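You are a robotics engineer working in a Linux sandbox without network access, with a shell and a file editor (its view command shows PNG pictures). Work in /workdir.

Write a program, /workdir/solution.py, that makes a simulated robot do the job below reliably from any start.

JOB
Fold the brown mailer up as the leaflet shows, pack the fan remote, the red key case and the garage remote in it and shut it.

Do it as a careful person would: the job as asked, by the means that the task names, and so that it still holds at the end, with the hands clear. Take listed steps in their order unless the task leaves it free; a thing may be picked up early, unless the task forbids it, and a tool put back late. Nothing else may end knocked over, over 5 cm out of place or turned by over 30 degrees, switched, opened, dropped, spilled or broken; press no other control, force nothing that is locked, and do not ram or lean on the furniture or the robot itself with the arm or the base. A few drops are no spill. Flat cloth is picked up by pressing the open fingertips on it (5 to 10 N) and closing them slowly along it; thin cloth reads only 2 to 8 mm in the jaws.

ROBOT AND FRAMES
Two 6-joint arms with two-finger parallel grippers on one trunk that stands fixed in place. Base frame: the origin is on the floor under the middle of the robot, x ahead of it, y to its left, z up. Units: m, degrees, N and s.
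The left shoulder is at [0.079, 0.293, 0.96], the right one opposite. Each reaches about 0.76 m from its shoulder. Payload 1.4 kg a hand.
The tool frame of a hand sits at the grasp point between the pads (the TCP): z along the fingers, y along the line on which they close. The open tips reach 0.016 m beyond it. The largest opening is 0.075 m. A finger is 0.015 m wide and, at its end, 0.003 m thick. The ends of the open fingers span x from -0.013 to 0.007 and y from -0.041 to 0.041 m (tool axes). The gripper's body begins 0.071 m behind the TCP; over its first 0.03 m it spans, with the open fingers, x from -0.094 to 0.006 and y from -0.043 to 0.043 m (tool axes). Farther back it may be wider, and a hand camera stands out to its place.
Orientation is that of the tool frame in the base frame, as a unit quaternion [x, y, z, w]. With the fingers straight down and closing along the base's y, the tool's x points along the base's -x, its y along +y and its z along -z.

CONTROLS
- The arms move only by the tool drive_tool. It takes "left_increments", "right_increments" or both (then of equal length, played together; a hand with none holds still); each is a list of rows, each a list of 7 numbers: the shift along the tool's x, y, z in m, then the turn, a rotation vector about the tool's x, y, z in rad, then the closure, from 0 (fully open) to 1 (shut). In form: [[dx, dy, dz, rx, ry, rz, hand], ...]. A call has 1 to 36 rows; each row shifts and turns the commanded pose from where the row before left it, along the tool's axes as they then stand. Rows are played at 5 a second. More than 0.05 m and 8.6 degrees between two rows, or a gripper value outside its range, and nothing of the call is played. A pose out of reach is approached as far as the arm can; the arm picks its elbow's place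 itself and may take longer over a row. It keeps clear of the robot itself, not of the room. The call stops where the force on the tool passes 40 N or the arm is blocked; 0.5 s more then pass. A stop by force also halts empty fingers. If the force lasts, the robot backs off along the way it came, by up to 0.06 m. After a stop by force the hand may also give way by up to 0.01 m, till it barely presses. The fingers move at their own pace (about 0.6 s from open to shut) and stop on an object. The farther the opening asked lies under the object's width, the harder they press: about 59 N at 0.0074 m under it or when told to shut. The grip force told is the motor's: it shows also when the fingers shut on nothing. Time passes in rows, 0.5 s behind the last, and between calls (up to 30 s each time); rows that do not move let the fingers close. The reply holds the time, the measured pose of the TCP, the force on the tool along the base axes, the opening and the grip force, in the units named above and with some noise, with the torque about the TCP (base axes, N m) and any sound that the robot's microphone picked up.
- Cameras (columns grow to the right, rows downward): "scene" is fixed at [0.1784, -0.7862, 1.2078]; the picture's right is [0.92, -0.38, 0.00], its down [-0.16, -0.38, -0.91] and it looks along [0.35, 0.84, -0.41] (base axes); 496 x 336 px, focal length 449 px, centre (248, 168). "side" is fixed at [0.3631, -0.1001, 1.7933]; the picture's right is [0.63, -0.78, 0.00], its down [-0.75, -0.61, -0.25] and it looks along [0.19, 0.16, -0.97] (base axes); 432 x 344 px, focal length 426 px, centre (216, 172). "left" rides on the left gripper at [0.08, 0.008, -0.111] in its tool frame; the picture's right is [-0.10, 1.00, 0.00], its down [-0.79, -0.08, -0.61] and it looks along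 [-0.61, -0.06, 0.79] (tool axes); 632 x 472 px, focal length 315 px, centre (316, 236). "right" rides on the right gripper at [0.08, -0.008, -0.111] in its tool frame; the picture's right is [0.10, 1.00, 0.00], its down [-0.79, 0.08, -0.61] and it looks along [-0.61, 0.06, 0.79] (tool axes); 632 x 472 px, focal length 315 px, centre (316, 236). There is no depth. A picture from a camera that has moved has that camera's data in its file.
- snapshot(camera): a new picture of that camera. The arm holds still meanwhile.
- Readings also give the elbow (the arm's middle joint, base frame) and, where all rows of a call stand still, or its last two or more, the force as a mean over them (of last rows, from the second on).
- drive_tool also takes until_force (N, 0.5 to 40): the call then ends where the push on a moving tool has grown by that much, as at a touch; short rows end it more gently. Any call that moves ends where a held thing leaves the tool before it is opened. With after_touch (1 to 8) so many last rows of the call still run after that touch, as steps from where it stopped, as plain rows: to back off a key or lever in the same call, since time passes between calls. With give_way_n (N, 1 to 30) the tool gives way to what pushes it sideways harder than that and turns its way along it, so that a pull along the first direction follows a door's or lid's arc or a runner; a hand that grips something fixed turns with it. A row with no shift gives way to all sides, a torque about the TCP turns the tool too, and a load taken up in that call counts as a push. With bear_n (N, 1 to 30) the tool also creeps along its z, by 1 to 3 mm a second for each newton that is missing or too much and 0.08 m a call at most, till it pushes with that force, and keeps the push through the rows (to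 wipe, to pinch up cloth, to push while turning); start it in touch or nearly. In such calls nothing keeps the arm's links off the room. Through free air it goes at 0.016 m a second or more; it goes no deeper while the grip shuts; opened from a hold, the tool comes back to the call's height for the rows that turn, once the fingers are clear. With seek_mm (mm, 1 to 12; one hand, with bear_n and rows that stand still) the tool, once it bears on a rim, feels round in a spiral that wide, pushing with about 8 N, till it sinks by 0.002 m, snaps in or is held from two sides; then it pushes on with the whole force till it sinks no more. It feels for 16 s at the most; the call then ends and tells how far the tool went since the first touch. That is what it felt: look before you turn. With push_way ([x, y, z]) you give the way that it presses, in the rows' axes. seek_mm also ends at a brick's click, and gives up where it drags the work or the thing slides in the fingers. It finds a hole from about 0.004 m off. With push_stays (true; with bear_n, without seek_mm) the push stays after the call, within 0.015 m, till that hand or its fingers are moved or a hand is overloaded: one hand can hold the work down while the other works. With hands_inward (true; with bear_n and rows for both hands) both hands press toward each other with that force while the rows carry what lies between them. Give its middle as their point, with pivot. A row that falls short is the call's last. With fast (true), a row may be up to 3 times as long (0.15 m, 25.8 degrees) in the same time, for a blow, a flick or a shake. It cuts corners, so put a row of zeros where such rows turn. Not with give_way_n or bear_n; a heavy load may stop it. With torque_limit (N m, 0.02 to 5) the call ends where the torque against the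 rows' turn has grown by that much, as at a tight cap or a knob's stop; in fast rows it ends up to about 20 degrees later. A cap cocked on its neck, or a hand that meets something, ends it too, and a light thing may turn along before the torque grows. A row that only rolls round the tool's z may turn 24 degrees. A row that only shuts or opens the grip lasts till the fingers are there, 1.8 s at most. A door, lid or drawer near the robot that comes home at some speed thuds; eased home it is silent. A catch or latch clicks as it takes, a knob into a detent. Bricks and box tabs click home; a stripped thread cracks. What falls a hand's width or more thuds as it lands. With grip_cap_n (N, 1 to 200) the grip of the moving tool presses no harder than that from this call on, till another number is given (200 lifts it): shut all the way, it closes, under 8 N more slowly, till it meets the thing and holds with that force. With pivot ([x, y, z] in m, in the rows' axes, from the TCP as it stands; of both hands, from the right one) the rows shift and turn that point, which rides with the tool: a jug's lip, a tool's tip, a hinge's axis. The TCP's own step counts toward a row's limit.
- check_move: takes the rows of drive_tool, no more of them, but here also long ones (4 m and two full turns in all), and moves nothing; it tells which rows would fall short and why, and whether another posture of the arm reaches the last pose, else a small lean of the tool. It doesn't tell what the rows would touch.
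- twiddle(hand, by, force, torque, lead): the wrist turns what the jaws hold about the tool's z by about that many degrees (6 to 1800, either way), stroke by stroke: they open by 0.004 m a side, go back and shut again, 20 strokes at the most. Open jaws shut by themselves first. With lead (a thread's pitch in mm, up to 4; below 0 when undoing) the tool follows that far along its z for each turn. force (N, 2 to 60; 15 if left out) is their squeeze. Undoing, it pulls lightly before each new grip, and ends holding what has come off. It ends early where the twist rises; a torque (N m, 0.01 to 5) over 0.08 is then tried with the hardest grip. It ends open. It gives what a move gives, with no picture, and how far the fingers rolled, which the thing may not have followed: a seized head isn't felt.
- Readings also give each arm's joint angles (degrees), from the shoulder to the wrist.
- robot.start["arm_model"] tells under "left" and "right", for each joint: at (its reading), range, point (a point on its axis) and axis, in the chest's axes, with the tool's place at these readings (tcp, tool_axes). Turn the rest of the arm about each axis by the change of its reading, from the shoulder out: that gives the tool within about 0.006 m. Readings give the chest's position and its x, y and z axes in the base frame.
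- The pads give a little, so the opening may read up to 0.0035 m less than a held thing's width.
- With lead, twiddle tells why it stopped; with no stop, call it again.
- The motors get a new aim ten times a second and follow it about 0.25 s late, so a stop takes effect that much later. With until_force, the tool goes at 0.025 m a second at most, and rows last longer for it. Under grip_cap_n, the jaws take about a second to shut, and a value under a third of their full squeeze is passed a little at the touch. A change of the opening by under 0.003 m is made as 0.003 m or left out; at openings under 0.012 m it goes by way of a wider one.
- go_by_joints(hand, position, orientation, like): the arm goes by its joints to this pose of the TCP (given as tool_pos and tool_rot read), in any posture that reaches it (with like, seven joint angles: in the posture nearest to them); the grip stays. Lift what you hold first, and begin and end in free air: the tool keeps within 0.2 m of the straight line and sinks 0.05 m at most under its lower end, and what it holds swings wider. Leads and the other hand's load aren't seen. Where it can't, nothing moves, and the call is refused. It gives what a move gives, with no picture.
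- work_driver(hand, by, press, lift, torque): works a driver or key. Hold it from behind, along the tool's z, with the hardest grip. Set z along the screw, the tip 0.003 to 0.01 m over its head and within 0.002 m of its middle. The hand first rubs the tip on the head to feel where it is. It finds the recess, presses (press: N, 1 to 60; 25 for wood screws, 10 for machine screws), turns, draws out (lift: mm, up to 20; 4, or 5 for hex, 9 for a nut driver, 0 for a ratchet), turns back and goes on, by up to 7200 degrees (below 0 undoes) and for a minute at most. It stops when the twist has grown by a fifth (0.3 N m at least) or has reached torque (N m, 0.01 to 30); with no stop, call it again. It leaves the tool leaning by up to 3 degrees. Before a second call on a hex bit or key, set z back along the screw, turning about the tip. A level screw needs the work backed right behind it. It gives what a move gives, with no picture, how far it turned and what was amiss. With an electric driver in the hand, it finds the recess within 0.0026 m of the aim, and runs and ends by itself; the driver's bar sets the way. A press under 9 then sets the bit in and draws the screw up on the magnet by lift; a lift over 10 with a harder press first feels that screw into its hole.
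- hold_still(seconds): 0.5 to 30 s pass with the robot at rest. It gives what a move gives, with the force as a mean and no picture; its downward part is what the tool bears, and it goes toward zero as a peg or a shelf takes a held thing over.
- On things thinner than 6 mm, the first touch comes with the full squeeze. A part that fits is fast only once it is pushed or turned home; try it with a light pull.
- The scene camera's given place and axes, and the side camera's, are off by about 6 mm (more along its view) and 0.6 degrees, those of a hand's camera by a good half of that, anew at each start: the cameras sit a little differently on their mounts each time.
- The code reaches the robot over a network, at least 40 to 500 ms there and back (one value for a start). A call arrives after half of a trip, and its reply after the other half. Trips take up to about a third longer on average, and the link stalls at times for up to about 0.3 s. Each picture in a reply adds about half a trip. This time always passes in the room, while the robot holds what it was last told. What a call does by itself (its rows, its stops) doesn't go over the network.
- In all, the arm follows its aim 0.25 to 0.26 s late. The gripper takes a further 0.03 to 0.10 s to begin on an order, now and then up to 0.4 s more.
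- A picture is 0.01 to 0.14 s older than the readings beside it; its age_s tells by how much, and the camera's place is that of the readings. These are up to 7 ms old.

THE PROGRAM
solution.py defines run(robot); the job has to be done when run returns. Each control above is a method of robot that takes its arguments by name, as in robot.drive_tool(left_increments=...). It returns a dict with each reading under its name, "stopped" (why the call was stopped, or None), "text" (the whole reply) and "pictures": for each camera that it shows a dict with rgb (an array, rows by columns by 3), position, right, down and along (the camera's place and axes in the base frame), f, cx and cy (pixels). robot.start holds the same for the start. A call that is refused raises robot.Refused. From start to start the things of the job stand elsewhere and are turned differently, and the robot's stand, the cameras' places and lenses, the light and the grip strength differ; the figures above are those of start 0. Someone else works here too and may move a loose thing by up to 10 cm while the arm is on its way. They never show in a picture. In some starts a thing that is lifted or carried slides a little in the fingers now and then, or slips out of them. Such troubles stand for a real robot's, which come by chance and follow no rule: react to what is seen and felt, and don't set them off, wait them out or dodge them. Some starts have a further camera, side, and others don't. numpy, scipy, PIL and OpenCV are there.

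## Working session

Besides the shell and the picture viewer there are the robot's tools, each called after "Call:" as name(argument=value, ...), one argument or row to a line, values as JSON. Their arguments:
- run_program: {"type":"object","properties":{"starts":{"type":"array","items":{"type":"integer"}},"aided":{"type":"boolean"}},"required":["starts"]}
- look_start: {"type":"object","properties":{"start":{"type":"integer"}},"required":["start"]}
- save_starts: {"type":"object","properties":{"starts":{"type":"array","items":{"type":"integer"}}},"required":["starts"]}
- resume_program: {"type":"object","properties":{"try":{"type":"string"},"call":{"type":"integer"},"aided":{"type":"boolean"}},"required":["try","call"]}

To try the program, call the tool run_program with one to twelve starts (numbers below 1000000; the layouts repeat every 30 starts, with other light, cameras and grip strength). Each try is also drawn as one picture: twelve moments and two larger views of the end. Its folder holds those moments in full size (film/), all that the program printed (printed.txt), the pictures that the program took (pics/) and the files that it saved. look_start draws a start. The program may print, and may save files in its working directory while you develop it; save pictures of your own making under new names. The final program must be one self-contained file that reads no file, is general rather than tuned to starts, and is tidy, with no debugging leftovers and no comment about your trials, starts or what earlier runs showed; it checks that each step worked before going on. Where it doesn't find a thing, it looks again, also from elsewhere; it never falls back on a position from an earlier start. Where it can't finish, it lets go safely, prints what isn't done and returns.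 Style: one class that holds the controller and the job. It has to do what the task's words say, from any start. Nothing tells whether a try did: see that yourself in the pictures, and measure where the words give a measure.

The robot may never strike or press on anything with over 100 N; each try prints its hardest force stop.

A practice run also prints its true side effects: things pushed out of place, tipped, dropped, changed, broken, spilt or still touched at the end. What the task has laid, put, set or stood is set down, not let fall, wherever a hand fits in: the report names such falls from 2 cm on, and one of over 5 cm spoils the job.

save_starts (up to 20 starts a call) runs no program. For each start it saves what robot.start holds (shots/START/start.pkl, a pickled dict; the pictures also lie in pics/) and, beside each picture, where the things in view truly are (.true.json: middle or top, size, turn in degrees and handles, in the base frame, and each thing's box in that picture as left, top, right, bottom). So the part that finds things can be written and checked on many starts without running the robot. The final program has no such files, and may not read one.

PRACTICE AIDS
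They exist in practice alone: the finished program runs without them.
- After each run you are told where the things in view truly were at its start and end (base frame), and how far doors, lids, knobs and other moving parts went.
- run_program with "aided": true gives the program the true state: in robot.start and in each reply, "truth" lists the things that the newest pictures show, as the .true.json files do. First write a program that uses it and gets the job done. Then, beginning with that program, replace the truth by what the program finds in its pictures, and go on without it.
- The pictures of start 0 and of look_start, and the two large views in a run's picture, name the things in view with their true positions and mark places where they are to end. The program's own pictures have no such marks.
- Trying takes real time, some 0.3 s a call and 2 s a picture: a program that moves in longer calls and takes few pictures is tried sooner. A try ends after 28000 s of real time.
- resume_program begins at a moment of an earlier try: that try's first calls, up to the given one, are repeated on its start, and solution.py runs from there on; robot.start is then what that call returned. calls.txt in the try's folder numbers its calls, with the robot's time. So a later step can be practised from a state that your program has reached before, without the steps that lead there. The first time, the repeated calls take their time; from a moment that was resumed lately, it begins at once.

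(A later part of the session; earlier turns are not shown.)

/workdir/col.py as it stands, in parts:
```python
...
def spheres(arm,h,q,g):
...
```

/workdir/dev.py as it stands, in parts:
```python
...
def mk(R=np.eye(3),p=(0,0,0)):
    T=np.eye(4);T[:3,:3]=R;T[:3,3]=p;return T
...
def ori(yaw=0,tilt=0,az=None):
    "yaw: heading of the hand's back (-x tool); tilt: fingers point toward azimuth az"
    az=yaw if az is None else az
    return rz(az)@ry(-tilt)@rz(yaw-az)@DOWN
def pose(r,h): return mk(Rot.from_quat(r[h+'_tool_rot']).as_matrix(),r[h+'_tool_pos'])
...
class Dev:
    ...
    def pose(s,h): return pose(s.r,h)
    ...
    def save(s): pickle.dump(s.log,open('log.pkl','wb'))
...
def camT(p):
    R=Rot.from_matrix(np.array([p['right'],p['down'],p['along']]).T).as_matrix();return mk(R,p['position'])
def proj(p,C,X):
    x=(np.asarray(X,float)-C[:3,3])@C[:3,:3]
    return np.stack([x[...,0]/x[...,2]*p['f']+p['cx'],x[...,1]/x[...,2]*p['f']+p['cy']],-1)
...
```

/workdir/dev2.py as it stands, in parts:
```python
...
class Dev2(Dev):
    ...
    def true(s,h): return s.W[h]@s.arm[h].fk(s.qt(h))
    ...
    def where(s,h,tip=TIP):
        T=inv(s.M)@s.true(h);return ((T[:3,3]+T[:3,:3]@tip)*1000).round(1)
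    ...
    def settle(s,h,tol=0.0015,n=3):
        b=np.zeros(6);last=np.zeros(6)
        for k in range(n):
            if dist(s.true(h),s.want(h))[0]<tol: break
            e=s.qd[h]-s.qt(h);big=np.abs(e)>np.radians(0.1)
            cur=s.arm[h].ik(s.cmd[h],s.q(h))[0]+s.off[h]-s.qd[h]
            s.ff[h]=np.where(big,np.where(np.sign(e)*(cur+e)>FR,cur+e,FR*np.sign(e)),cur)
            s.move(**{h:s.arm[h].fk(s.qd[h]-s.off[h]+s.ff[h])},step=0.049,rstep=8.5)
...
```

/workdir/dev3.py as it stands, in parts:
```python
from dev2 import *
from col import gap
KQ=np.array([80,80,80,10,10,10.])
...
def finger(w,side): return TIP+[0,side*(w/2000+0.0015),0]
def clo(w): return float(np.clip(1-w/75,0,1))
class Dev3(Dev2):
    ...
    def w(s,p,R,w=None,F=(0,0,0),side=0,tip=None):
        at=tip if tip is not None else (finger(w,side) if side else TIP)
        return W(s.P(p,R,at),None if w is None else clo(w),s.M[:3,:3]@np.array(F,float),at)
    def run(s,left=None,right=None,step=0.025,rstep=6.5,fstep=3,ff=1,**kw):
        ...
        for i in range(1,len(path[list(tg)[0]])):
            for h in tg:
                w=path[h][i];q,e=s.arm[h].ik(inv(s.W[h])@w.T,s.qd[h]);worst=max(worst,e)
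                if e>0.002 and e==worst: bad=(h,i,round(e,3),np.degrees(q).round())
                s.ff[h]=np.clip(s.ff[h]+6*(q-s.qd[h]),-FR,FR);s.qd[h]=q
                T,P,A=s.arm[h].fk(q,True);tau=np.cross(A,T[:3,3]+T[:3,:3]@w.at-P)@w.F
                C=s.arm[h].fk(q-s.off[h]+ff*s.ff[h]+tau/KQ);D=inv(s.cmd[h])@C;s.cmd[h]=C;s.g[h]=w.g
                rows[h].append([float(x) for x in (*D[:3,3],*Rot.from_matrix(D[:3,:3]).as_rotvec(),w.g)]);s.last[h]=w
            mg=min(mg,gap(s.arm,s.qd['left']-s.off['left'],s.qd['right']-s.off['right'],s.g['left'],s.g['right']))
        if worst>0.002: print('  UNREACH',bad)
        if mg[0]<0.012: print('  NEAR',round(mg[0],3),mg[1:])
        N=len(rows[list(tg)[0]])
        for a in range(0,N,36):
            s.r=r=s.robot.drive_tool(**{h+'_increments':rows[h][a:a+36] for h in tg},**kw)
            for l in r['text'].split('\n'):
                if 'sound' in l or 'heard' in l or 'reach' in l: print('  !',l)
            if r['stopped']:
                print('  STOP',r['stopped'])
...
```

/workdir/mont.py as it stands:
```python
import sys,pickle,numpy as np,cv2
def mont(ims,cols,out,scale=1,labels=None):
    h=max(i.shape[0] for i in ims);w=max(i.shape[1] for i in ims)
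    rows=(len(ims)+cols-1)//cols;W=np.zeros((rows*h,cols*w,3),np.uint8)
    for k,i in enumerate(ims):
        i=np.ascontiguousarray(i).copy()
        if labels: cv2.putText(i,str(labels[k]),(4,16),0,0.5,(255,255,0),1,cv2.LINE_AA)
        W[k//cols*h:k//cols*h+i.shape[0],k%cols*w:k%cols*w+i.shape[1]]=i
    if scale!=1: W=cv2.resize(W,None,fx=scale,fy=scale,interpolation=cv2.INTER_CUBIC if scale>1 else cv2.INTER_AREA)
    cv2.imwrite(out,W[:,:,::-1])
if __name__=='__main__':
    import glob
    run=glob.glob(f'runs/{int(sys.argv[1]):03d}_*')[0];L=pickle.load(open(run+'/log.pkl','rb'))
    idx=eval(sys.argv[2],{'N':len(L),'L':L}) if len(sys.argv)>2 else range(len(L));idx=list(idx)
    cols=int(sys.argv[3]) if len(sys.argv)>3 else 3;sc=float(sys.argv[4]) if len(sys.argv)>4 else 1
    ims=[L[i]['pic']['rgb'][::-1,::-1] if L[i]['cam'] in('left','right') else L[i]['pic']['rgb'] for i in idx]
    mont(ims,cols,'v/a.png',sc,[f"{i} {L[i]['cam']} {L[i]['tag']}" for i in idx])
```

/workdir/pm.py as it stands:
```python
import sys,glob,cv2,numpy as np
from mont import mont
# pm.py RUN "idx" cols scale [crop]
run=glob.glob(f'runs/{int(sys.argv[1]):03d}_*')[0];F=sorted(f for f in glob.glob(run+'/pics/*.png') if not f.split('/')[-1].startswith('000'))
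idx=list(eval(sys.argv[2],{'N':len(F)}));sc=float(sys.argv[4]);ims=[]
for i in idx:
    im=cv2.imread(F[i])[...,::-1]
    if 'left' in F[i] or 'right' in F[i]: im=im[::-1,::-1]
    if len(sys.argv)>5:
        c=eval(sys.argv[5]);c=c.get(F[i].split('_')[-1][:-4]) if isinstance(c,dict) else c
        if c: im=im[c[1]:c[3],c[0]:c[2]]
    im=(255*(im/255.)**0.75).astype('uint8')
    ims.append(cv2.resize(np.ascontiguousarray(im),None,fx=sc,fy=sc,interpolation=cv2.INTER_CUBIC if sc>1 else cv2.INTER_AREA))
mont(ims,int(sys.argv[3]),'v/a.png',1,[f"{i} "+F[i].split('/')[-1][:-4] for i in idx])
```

Call:
run_program(
  starts=[3],
  aided=true,
)

```text
start 3: the program ran to its end; ended at 91 s after 63 calls; force stops 0; side effects: none; picture: runs/015_start3/film.png
truly, at the start (base frame, m): brown mailer middle [0.422, -0.046, 0.741], turned -88.0 degrees; fan remote middle [0.529, 0.18, 0.748], turned -78.0 degrees; brown mailer inside top [0.426, -0.046, 0.743], turned -88.0 degrees; red key case middle [0.342, -0.4, 0.748], turned 69.0 degrees; garage remote middle [0.316, 0.246, 0.748], turned 164.0 degrees; brown mailer right front ear middle [0.337, -0.165, 0.741], turned to -0.0 degrees (shut 90.0, open 0.0); brown mailer front wall middle [0.332, -0.049, 0.741], turned to 0.0 degrees (shut 90.0, open 0.0); brown mailer left front ear middle [0.328, 0.067, 0.741], turned to -0.0 degrees (shut 90.0, open 0.0); brown mailer right outer wall middle [0.427, -0.171, 0.741], turned to -0.0 degrees (shut 90.0, open 0.0); brown mailer right wall top middle [0.428, -0.206, 0.741], turned to 0.0 degrees (shut 90.0, open 0.0); brown mailer left wall top middle [0.416, 0.114, 0.741], turned to 0.0 degrees (shut 90.0, open 0.0); brown mailer left outer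 wall middle [0.417, 0.079, 0.741], turned to -0.0 degrees (shut 90.0, open 0.0); brown mailer left inner wall middle [0.415, 0.148, 0.741], turned to 0.0 degrees (shut 90.0, open 0.0); brown mailer right inner wall middle [0.429, -0.24, 0.741], turned to 0.0 degrees (shut 90.0, open 0.0); brown mailer right back ear middle [0.515, -0.159, 0.741], turned to 0.0 degrees (shut 90.0, open 0.0); brown mailer back wall middle [0.513, -0.042, 0.741], turned to -0.0 degrees (shut 90.0, open 0.0)
truly, at the end (base frame, m): brown mailer middle [0.407, -0.045, 0.742], turned -89.0 degrees; fan remote middle [0.529, 0.18, 0.748], turned -78.0 degrees; brown mailer inside top [0.411, -0.045, 0.743], turned -89.0 degrees; red key case middle [0.342, -0.4, 0.748], turned 69.0 degrees; garage remote middle [0.316, 0.246, 0.748], turned 164.0 degrees; brown mailer right front ear middle [0.32, -0.163, 0.746], turned to 0.0 degrees (shut 90.0, open 0.0); brown mailer front wall middle [0.318, -0.046, 0.746], turned to 8.1 degrees (shut 90.0, open 0.0); brown mailer right outer wall middle [0.409, -0.17, 0.742], turned to 0.7 degrees (shut 90.0, open 0.0); brown mailer right wall top middle [0.409, -0.205, 0.742], turned to -0.0 degrees (shut 90.0, open 0.0); brown mailer right inner wall middle [0.409, -0.24, 0.743], turned to -0.0 degrees (shut 90.0, open 0.0); brown mailer left inner wall middle [0.405, 0.149, 0.742], turned to -0.0 degrees (shut 90.0, open 0.0); brown mailer left wall top middle [0.406, 0.114, 0.742], turned to -0.0 degrees (shut 90.0, open 0.0); brown mailer left front ear middle [0.317, 0.07, 0.746], turned to 0.0 degrees (shut 90.0, open 0.0); brown mailer left outer wall middle [0.406, 0.08, 0.742], turned to 0.0 degrees (shut 90.0, open 0.0); brown mailer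 right back ear middle [0.498, -0.161, 0.742], turned to 0.0 degrees (shut 90.0, open 0.0); brown mailer back wall middle [0.498, -0.045, 0.742], turned to -0.3 degrees (shut 90.0, open 0.0)
truly, parts that move: brown mailer right front ear turns from 90 (shut) to 0 (open) degrees: -0 at the start, -0 to -0 on the way, 0 at the end; brown mailer front wall turns from 90 (shut) to 0 (open) degrees: 0 at the start, 0 to 29.8 on the way, 8.1 at the end; brown mailer left front ear turns from 90 (shut) to 0 (open) degrees: -0 at the start, -0 to -0 on the way, 0 at the end; brown mailer right outer wall turns from 90 (shut) to 0 (open) degrees: -0 at the start, -0 to 0.9 on the way, 0.7 at the end; brown mailer right wall top turns from 90 (shut) to 0 (open) degrees: 0 at the start, 0 to 0 on the way, -0 at the end; brown mailer left wall top turns from 90 (shut) to 0 (open) degrees: 0 at the start, 0 to 0 on the way, -0 at the end; brown mailer left outer wall turns from 90 (shut) to 0 (open) degrees: -0 at the start, -0 to -0 on the way, 0 at the end; brown mailer left inner wall turns from 90 (shut) to 0 (open) degrees: 0 at the start, 0 to 0 on the way, -0 at the end
7 -53.9   0.5] err [-0.3  6.6 -2.5] [1.2 0.1 0.6] F [ 2.3 -0.7  9.6] w 50.3 0.1
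  [4] a20 t 26.0  | M [0.418, -0.046, 0.742] -88.0 0
  [6] rel t 30.1  | M [0.418, -0.046, 0.742] -88.0 0
    r tip [ 53.  -54.1   2.7] err [-2.  -4.1 -0.3] [-1.1  0.2  0.6] F [-0.7  1.2 17.5] w 74.7 0.0
   67 r tip [ 53.9 -61.7   1.5] err [-1.1 -7.7 -1.5] [-2.   0.5  0.5] F [-0.6  1.2 16.2] w 66.2 0.0
   cap r tip [ 54.1 -62.    1.3] err [-0.9 -8.  -1.7] [-2.   0.3  0.5] F [-0.9  0.2 14.4] w 59.2 5.7
   0 r tip [ 54.9 -63.5   1.8] err [-0.1  2.4 -1.2] [ 0.4 -0.4  0.3] F [ 2.3 -1.8 13.5] w 59.2 6.3
  [7] a0 t 47.0 FW2 | M [0.416, -0.046, 0.742] -88.0 0
   5 r tip [ 55.2 -60.9   1.9] err [ 0.2  5.  -1.1] [ 1.3 -0.4  0.3] F [ 0.4 -1.5 13. ] w 59.2 6.0
  [8] a5 t 49.0 FW6 | M [0.416, -0.046, 0.742] -88.0 0
   12 r tip [ 55.2 -60.1   1.5] err [ 0.2  5.8 -1.5] [ 1.4 -0.1  0.3] F [ 0.7 -3.5 12.8] w 58.8 5.6
  [9] a12 t 51.2 FW12 | M [0.416, -0.046, 0.741] -88.0 0
   20 r tip [ 55.3 -59.1   1.5] err [ 0.3  6.8 -1.5] [ 1.7 -0.5  0.4] F [ 1.  -3.1 12.9] w 58.8 5.3
  [10] a20 t 53.6 FW20 | M [0.416, -0.046, 0.741] -88.0 0
   30 r tip [ 55.3 -58.2   1.2] err [ 0.3  7.7 -1.8] [ 1.8 -0.5  0.4] F [ 2.8 -3.2 13.2] w 58.8 5.2
  [11] a30 t 56.2 FW30 | M [0.416, -0.046, 0.741] -88.0 0
  [13] rel t 60.4 FW8 | M [0.416, -0.046, 0.742] -88.0 0
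    r tip [ 68.7 -54.1   6.1] err [-1.3 -4.1  3.1] [-0.9  0.2  0.1] F [ 0.   1.3 15.9] w 74.7 0.0
   67 r tip [ 69.2 -61.8   4.7] err [-0.8 -7.8  1.7] [-1.8  0.3  0.1] F [-0.1  1.6 12.9] w 66.2 0.0
   cap r tip [ 70.9 -67.1   3.4] err [  0.9 -13.1   0.4] [-2.4 -0.2 -0.4] F [-0.7 -1.4 13.2] w 50.0 16.0
   0 r tip [ 69.2 -72.9   3.5] err [-0.8  2.7  0.5] [ 1.1  0.2 -0.3] F [1.6 0.  7.5] w 48.1 5.3
  [14] a0 t 75.9 FW5 BW-1 RO1 | M [0.411, -0.046, 0.746] -89.0 4
   5 r tip [ 71.1 -67.8   1.9] err [ 1.1  7.8 -1.1] [ 1.6 -0.1  0.5] F [ 1.1 -0.6  8.4] w 48.5 0.6
  [15] a5 t 77.9 FW5 BW-1 RO1 | M [0.41, -0.046, 0.746] -89.0 5
   12 r tip [ 70.9 -68.6   1.5] err [ 0.9  7.  -1.5] [1.3 0.1 0.1] F [ 1.  -1.7  6.9] w 48.5 0.0
  [16] a12 t 81.0 FW4 BW-1 RO1 | M [0.408, -0.046, 0.746] -89.0 4
   20 r tip [ 70.5 -69.    0.7] err [ 0.5  6.6 -2.3] [1.5 0.  0.3] F [ 3.  -2.2  9.1] w 50.7 0.1
  [17] a20 t 83.5 FW4 BW-1 RO1 | M [0.407, -0.046, 0.746] -89.0 4
   30 r tip [ 70.5 -67.5  -0.1] err [ 0.5  8.1 -3.1] [1.6 0.1 0.5] F [ 1.3 -1.7 10. ] w 50.3 0.2
  [18] a30 t 86.1 FW4 BW-1 RO1 | M [0.407, -0.046, 0.746] -89.0 4
  [20] rel t 90.0 FW8 RO1 | M [0.407, -0.045, 0.742] -89.0 0
```

```bash
cd /workdir
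python3 - <<'EOF'
from dev import *
for st in (3,0,8):
    s=pickle.load(open(f'shots/{st}/start.pkl','rb'));print(st,s['chest position'])
s=pickle.load(open('shots/3/start.pkl','rb'))
def ray(p,u,v):
    C=camT(p);d=C[:3,:3]@np.array([(u-p['cx'])/p['f'],(v-p['cy'])/p['f'],1]);return C[:3,3],d/np.linalg.norm(d)
def tri(a,b):
    A=np.array([a[1],-b[1]]).T;t=np.linalg.lstsq(A,b[0]-a[0],rcond=None)[0];return a[0]+t[0]*a[1],b[0]+t[1]*b[1]
P=s['pictures']
print(tri(ray(P['scene'],196,266),ray(P['side'],62,74)))
print(tri(ray(P['scene'],196,303),ray(P['side'],68,86)))
EOF
```

```text
3 [-0.0001, -0.0001, 0.9601]
0 [-0.0, -0.0001, 0.96]
8 [0.0001, -0.0, 0.9601]
(array([ 0.1576, -0.4326,  0.8552]), array([ 0.1606, -0.4343,  0.8541]))
(array([ 0.1551, -0.4329,  0.8018]), array([ 0.1637, -0.4376,  0.7989]))
```

```bash
cd /workdir && cat >> col.py <<'EOF'
def body(arm,h,q,g):
    p,r,n=spheres(arm,h,q,g)
    d=np.linalg.norm(np.maximum(np.abs(p-[-0.04,0,0.8275])-[0.2,0.433,0.0275],0),axis=1)-r;i=d.argmin()
    return d[i],'platform',h,n[i]
EOF
python3 - <<'EOF'
import re
s=open('dev3.py').read()
s=s.replace("from col import gap","from col import gap,body")
s=s.replace("s.g['left'],s.g['right']))\n","s.g['left'],s.g['right']),*[body(s.arm[h],h,s.qd[h]-s.off[h],s.g[h]) for h in tg])\n")
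s+='''
class Fake:
    "offline stand-in: goes exactly where it is told"
    def __init__(s,start=3):
        s.start=pickle.load(open(f'/workdir/shots/{start}/start.pkl','rb'));s.r=dict(s.start);s.r['stopped']=None;s.r['text']=''
        import json;s.truth=json.load(open(f'/workdir/shots/{start}/pics/000_side.true.json'))
        if isinstance(s.truth,dict): s.truth=s.truth['things']
        s.T={h:pose(s.r,h) for h in H}
    def drive_tool(s,**k):
        for h in H:
            for row in k.get(h+'_increments',[]):
                assert np.linalg.norm(row[:3])<0.05 and np.linalg.norm(row[3:6])<np.radians(8.6),row
                s.T[h]=s.T[h]@mk(Rot.from_rotvec(row[3:6]).as_matrix(),row[:3]);s.r[h+'_grip_width']=0.075*(1-row[6])
            s.r[h+'_tool_pos']=s.T[h][:3,3];s.r[h+'_tool_rot']=Rot.from_matrix(s.T[h][:3,:3]).as_quat()
        return dict(s.r)
    def hold_still(s,**k): return dict(s.r)
    def snapshot(s,camera): return dict(pictures=s.start['pictures'],truth=s.truth)
def dry(run,start=3):
    Dev3.st=lambda *a,**k:None;Dev3.save=lambda s:None;Dev3.settle=lambda *a,**k:None
    look=Dev3.look;Dev3.look=lambda s,tag='',cams=('side',),quiet=False:(look(s,tag,cams,True),print('  --',tag) if tag else 0)
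    run(Fake(start))
'''
open('dev3.py','w').write(s)
EOF
cat > solution.py <<'EOF'
import sys; sys.path.insert(0,'/workdir')
from dev3 import *
def run(robot):
    d=Dev3(robot,3);w=d.w
    try: job(d,w)
    finally: d.save()
def job(d,w):
    d.run(left=w((-220,-50,150),ori(0,10),0))
    x,cap,N,a0=55,8,14,-4
    def pin(a,wd,z=3,F=(0,0,0),y=-47,cw=None):
        k=w((x,y,z),ori(90,a,180),wd,F,side=-1)
        if cw is not None: k.g=clo(cw)
        return k
    d.run(right=pin(a0,75,40),grip_cap_n=200)
    d.run(right=pin(a0,75,8),step=0.01);d.settle('right')
    d.run(right=pin(a0,75,3,(0,0,-N)),step=0.004);d.st('right')
    d.run(right=[pin(a0,67,3,(0,0,-N),y=-51)]*3);d.st('right','67')
    d.run(right=[pin(a0,67,3,(0,0,-N),y=-51,cw=50)]*6,grip_cap_n=cap);d.st('right','cap')
    wd=d.r['right_grip_width']*1000;y=d.where('right',finger(wd,-1))[1]
    d.run(right=[pin(32,wd,3,(0,0,-N),y=y,cw=50)],rstep=2);d.st('right')
    d.look('pinched')
    d.run(right=[pin(32,wd,3,(0,0,-N),y=y,cw=75)]*4,grip_cap_n=200)
    d.run(right=[pin(32,75,30,y=y),pin(0,75,50,y=y)])
    d.look('rel')
    RL=ori(-20,25,-90)
    def hook(y,z,t): return w((60,y,z),ori(90,t,0),75,side=1)
    d.run(right=hook(-135,30,20))
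    d.run(left=w((-70,10,30),RL),right=hook(-130,3,20));d.settle('right')
    d.run(left=w((-70,10,3),RL,F=(0,0,-12)),step=0.006);d.st('left');d.st('right')
    def arc(a,r=58):
        t=np.radians(a)
        return hook(-59-r*np.cos(t)-3*np.sin(t),3+r*np.sin(t)-3*np.cos(t),float(np.interp(a,[0,50,100],[20,20,0])))
    d.run(right=hook(-120,2,20),step=0.004);d.st('right')
    cur=2
    for a in (45,60,90,120,145,165):
        d.run(right=[arc(x,np.interp(x,[0,40],[59,48])) for x in np.linspace(cur,a,2+int((a-cur)/8))],step=0.012);d.st('right',f'at {a}')
        d.look(f'at{a}',('side','scene'))
        cur=max(2,a-60)
        d.run(right=[arc(x,np.interp(x,[0,40],[59,48])) for x in np.linspace(a,cur,7)],step=0.012)
        d.look(f'rel{a}',('side','scene'))
    d.r=d.robot.hold_still(seconds=20);d.look('later',('side','scene'))
if __name__=='__main__': dry(run)
EOF
python3 solution.py
```

```text
  -- pinched
  -- rel
  -- at45
  -- rel45
  -- at60
  -- rel60
  -- at90
  -- rel90
  -- at120
  -- rel120
  -- at145
  -- rel145
  NEAR 0.008 ('plate', 'plate')
  -- at165
  NEAR 0.008 ('plate', 'plate')
  -- rel165
  -- later
```

Call:
run_program(
  starts=[3],
  aided=true,
)

```text
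start 3: the program ran to its end; ended at 100 s after 58 calls; force stops 0; side effects: parcel is still touched; picture: runs/016_start3/film.png
truly, at the start (base frame, m): brown mailer middle [0.422, -0.046, 0.741], turned -88.0 degrees; fan remote middle [0.529, 0.18, 0.748], turned -78.0 degrees; brown mailer inside top [0.426, -0.046, 0.743], turned -88.0 degrees; red key case middle [0.342, -0.4, 0.748], turned 69.0 degrees; garage remote middle [0.316, 0.246, 0.748], turned 164.0 degrees; brown mailer right front ear middle [0.337, -0.165, 0.741], turned to -0.0 degrees (shut 90.0, open 0.0); brown mailer front wall middle [0.332, -0.049, 0.741], turned to 0.0 degrees (shut 90.0, open 0.0); brown mailer left front ear middle [0.328, 0.067, 0.741], turned to -0.0 degrees (shut 90.0, open 0.0); brown mailer right outer wall middle [0.427, -0.171, 0.741], turned to -0.0 degrees (shut 90.0, open 0.0); brown mailer right wall top middle [0.428, -0.206, 0.741], turned to 0.0 degrees (shut 90.0, open 0.0); brown mailer left wall top middle [0.416, 0.114, 0.741], turned to 0.0 degrees (shut 90.0, open 0.0); brown mailer left outer wall middle [0.417, 0.079, 0.741], turned to -0.0 degrees (shut 90.0, open 0.0); brown mailer left inner wall middle [0.415, 0.148, 0.741], turned to 0.0 degrees (shut 90.0, open 0.0); brown mailer right inner wall middle [0.429, -0.24, 0.741], turned to 0.0 degrees (shut 90.0, open 0.0); brown mailer right back ear middle [0.515, -0.159, 0.741], turned to 0.0 degrees (shut 90.0, open 0.0); brown mailer back wall middle [0.513, -0.042, 0.741], turned to -0.0 degrees (shut 90.0, open 0.0)
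truly, at the end (base frame, m): brown mailer middle [0.457, -0.049, 0.741], turned -70.0 degrees; fan remote middle [0.529, 0.18, 0.748], turned -78.0 degrees; brown mailer inside top [0.461, -0.048, 0.743], turned -70.0 degrees; red key case middle [0.342, -0.4, 0.748], turned 69.0 degrees; garage remote middle [0.316, 0.246, 0.748], turned 164.0 degrees; brown mailer left outer wall middle [0.415, 0.068, 0.742], turned to 0.5 degrees (shut 90.0, open 0.0); brown mailer left wall top middle [0.403, 0.101, 0.742], turned to 0.0 degrees (shut 90.0, open 0.0); brown mailer right outer wall middle [0.5, -0.167, 0.742], turned to 0.2 degrees (shut 90.0, open 0.0); brown mailer left front ear middle [0.334, 0.03, 0.748], turned to 1.2 degrees (shut 90.0, open 0.0); brown mailer left back ear middle [0.501, 0.09, 0.745], turned to 1.0 degrees (shut 90.0, open 0.0); brown mailer right front ear middle [0.413, -0.189, 0.748], turned to -0.1 degrees (shut 90.0, open 0.0); brown mailer left inner wall middle [0.391, 0.133, 0.742], turned to 0.0 degrees (shut 90.0, open 0.0); brown mailer right wall top middle [0.511, -0.2, 0.742], turned to -0.2 degrees (shut 90.0, open 0.0); brown mailer front wall middle [0.373, -0.08, 0.748], turned to 12.2 degrees (shut 90.0, open 0.0); brown mailer back wall middle [0.542, -0.018, 0.744], turned to 5.4 degrees (shut 90.0, open 0.0); brown mailer right back ear middle [0.58, -0.128, 0.744], turned to -0.1 degrees (shut 90.0, open 0.0)
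truly, parts that move: brown mailer right front ear turns from 90 (shut) to 0 (open) degrees: -0 at the start, -0.1 to -0 on the way, -0.1 at the end; brown mailer front wall turns from 90 (shut) to 0 (open) degrees: 0 at the start, 0 to 32.6 on the way, 12.2 at the end; brown mailer left front ear turns from 90 (shut) to 0 (open) degrees: -0 at the start, -0 to 2 on the way, 1.2 at the end; brown mailer right outer wall turns from 90 (shut) to 0 (open) degrees: -0 at the start, -0 to 0.2 on the way, 0.2 at the end; brown mailer right wall top turns from 90 (shut) to 0 (open) degrees: 0 at the start, -0.2 to 0 on the way, -0.2 at the end; brown mailer left wall top turns from 90 (shut) to 0 (open) degrees: 0 at the start, 0 to 0 on the way, 0 at the end; brown mailer left outer wall turns from 90 (shut) to 0 (open) degrees: -0 at the start, -0 to 4.4 on the way, 0.5 at the end; brown mailer left inner wall turns from 90 (shut) to 0 (open) degrees: 0 at the start, 0 to 0 on the way, 0 at the end
.4 -2.6  0.2] [-0.8  0.5  0.6] F [-0.   1.7 16. ] w 74.7 0.1
   67 r tip [ 52.  -57.1   2.1] err [-3.  -6.1 -0.9] [-1.6  0.4  0.5] F [-2.7  4.4 17.3] w 66.2 0.0
   cap r tip [ 52.9 -59.5   1.5] err [-2.1 -8.5 -1.5] [-2.2  0.5  0.4] F [-0.9 -1.2 16.3] w 59.2 9.4
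    r tip [ 53.8 -59.5   2.2] err [-1.2  3.9 -0.8] [1.5 0.1 0.1] F [ 1.1 -3.5 13.8] w 59.2 9.0
  [1] pinched t 22.8 FW33 | M [0.422, -0.046, 0.741] -88.0 0
  [2] rel t 27.8 FW10 | M [0.422, -0.046, 0.742] -88.0 0
    l tip [-78.8  -0.2   2.7] err [ -8.8 -10.2  -0.3] [-1.5  2.3 -0.1] F [-2.8 -0.1 14.7] w 0.0 42.4
    r tip [  59.3 -129.6    2.6] err [-0.7  0.4 -0.4] [-0.1 -0.1  0.1] F [-0.1 -0.3 -1.5] w 75.1 0.1
    r tip [  61.7 -123.     1.9] err [ 1.7 -3.  -0.1] [-0.8 -0.3  0.1] F [ 0.6 -1.3  0.9] w 75.1 0.1
   at 45 r tip [  67.6 -108.8   27.7] err [  7.6 -13.8  -7.1] [-3.2 -1.3  0.1] F [ 0.7 -2.1 -3.1] w 75.1 0.0
  [4] at45 t 39.6 FW24 LFE1 LBE2 LO3 | M [0.426, -0.047, 0.746] -86.0 3
  [6] rel45 t 42.5 FW13 LFE1 LBE1 LO1 | M [0.428, -0.049, 0.741] -84.0 0
   at 60 r tip [  68.7 -106.2   35.5] err [  8.7 -20.6  -7.6] [-4.4 -1.3  0. ] F [ 3.7 -5.1 -0.9] w 75.1 0.1
  [8] at60 t 45.9 FW29 LFE2 LBE4 LO4 | M [0.433, -0.05, 0.748] -82.0 4
  [10] rel60 t 48.9 FW13 BW2 LFE1 LBE1 LO1 | M [0.435, -0.05, 0.741] -81.0 0
   at 90 r tip [ 74.8 -92.9  45.4] err [ 14.8 -30.9  -5.6] [-6.6 -3.  -0.8] F [ 2.9 -8.6 -0.7] w 75.1 0.0
  [12] at90 t 53.1 FW31 BW3 LFE2 LBE4 LO4 | M [0.449, -0.051, 0.749] -74.0 4
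  [14] rel90 t 56.5 FW12 BW6 LFE1 LBE1 | M [0.457, -0.049, 0.741] -70.0 0
   at 120 r tip [ 61.9 -36.4  45.9] err [ 1.9  1.2 -0.2] [ 0.3 -0.1 -0.1] F [ 0.6 -5.2 -0.2] w 75.1 0.0
  [16] at120 t 60.9 FW12 BW6 LFE1 LBE1 | M [0.457, -0.049, 0.741] -70.0 0
  [18] rel120 t 63.9 FW12 BW6 LFE1 LBE1 | M [0.457, -0.049, 0.741] -70.0 0
  NEAR 0.003 ('plate', 'plate')
   at 145 r tip [ 61.2 -20.4  33.2] err [1.2 1.  0.2] [ 0.1 -0.1 -0.1] F [ 1.4 -7.2  1.1] w 75.1 0.0
  [20] at145 t 67.9 FW12 BW6 LFE1 LBE1 | M [0.457, -0.049, 0.741] -70.0 0
  NEAR 0.003 ('plate', 'plate')
  [22] rel145 t 70.9 FW12 BW6 LFE1 LBE1 | M [0.457, -0.049, 0.741] -70.0 0
  NEAR -0.011 ('plate', 'plate')
   at 165 r tip [ 60.6 -11.5  19.8] err [0.6 1.9 1.5] [0.3 0.  0. ] F [-0.1  0.6 -0.1] w 75.1 0.1
  [24] at165 t 74.9 FW12 BW6 LFE1 LBE1 | M [0.457, -0.049, 0.741] -70.0 0
  NEAR -0.011 ('plate', 'plate')
  [26] rel165 t 77.9 FW12 BW5 LFE1 LBE1 | M [0.457, -0.049, 0.741] -70.0 0
  [28] later t 99.5 FW12 BW5 LFE1 LBE1 | M [0.457, -0.049, 0.741] -70.0 0
```

```bash
cd /workdir
python3 - <<'EOF'
from dev import *
from mont import mont
ims=[]
for st in range(30):
    s=pickle.load(open(f'shots/{st}/start.pkl','rb'));p=s['pictures']['side']
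    res=0.0045;ys=np.arange(0.55,-0.6,-res);xs=np.arange(0.95,0.15,-res);Y,X=np.meshgrid(ys,xs)
    uv=(proj(p,camT(p),np.stack([X,Y,X*0+0.74],-1))-0.5).astype(np.float32)
    im=cv2.remap(p['rgb'],uv[...,0],uv[...,1],cv2.INTER_LINEAR)
    for x in (0.3,0.4,0.5,0.6,0.7,0.8):
        for y in np.arange(-0.5,0.51,0.1): cv2.circle(im,(int((0.55-y)/res),int((0.95-x)/res)),1 if abs(y)<0.01 else 0,(255,0,0) if x in(0.3,0.7) else (0,0,255),-1)
    ims.append(im)
mont(ims,6,'v/a.png',1,list(range(30)))
EOF
```

```text
(no output)
```

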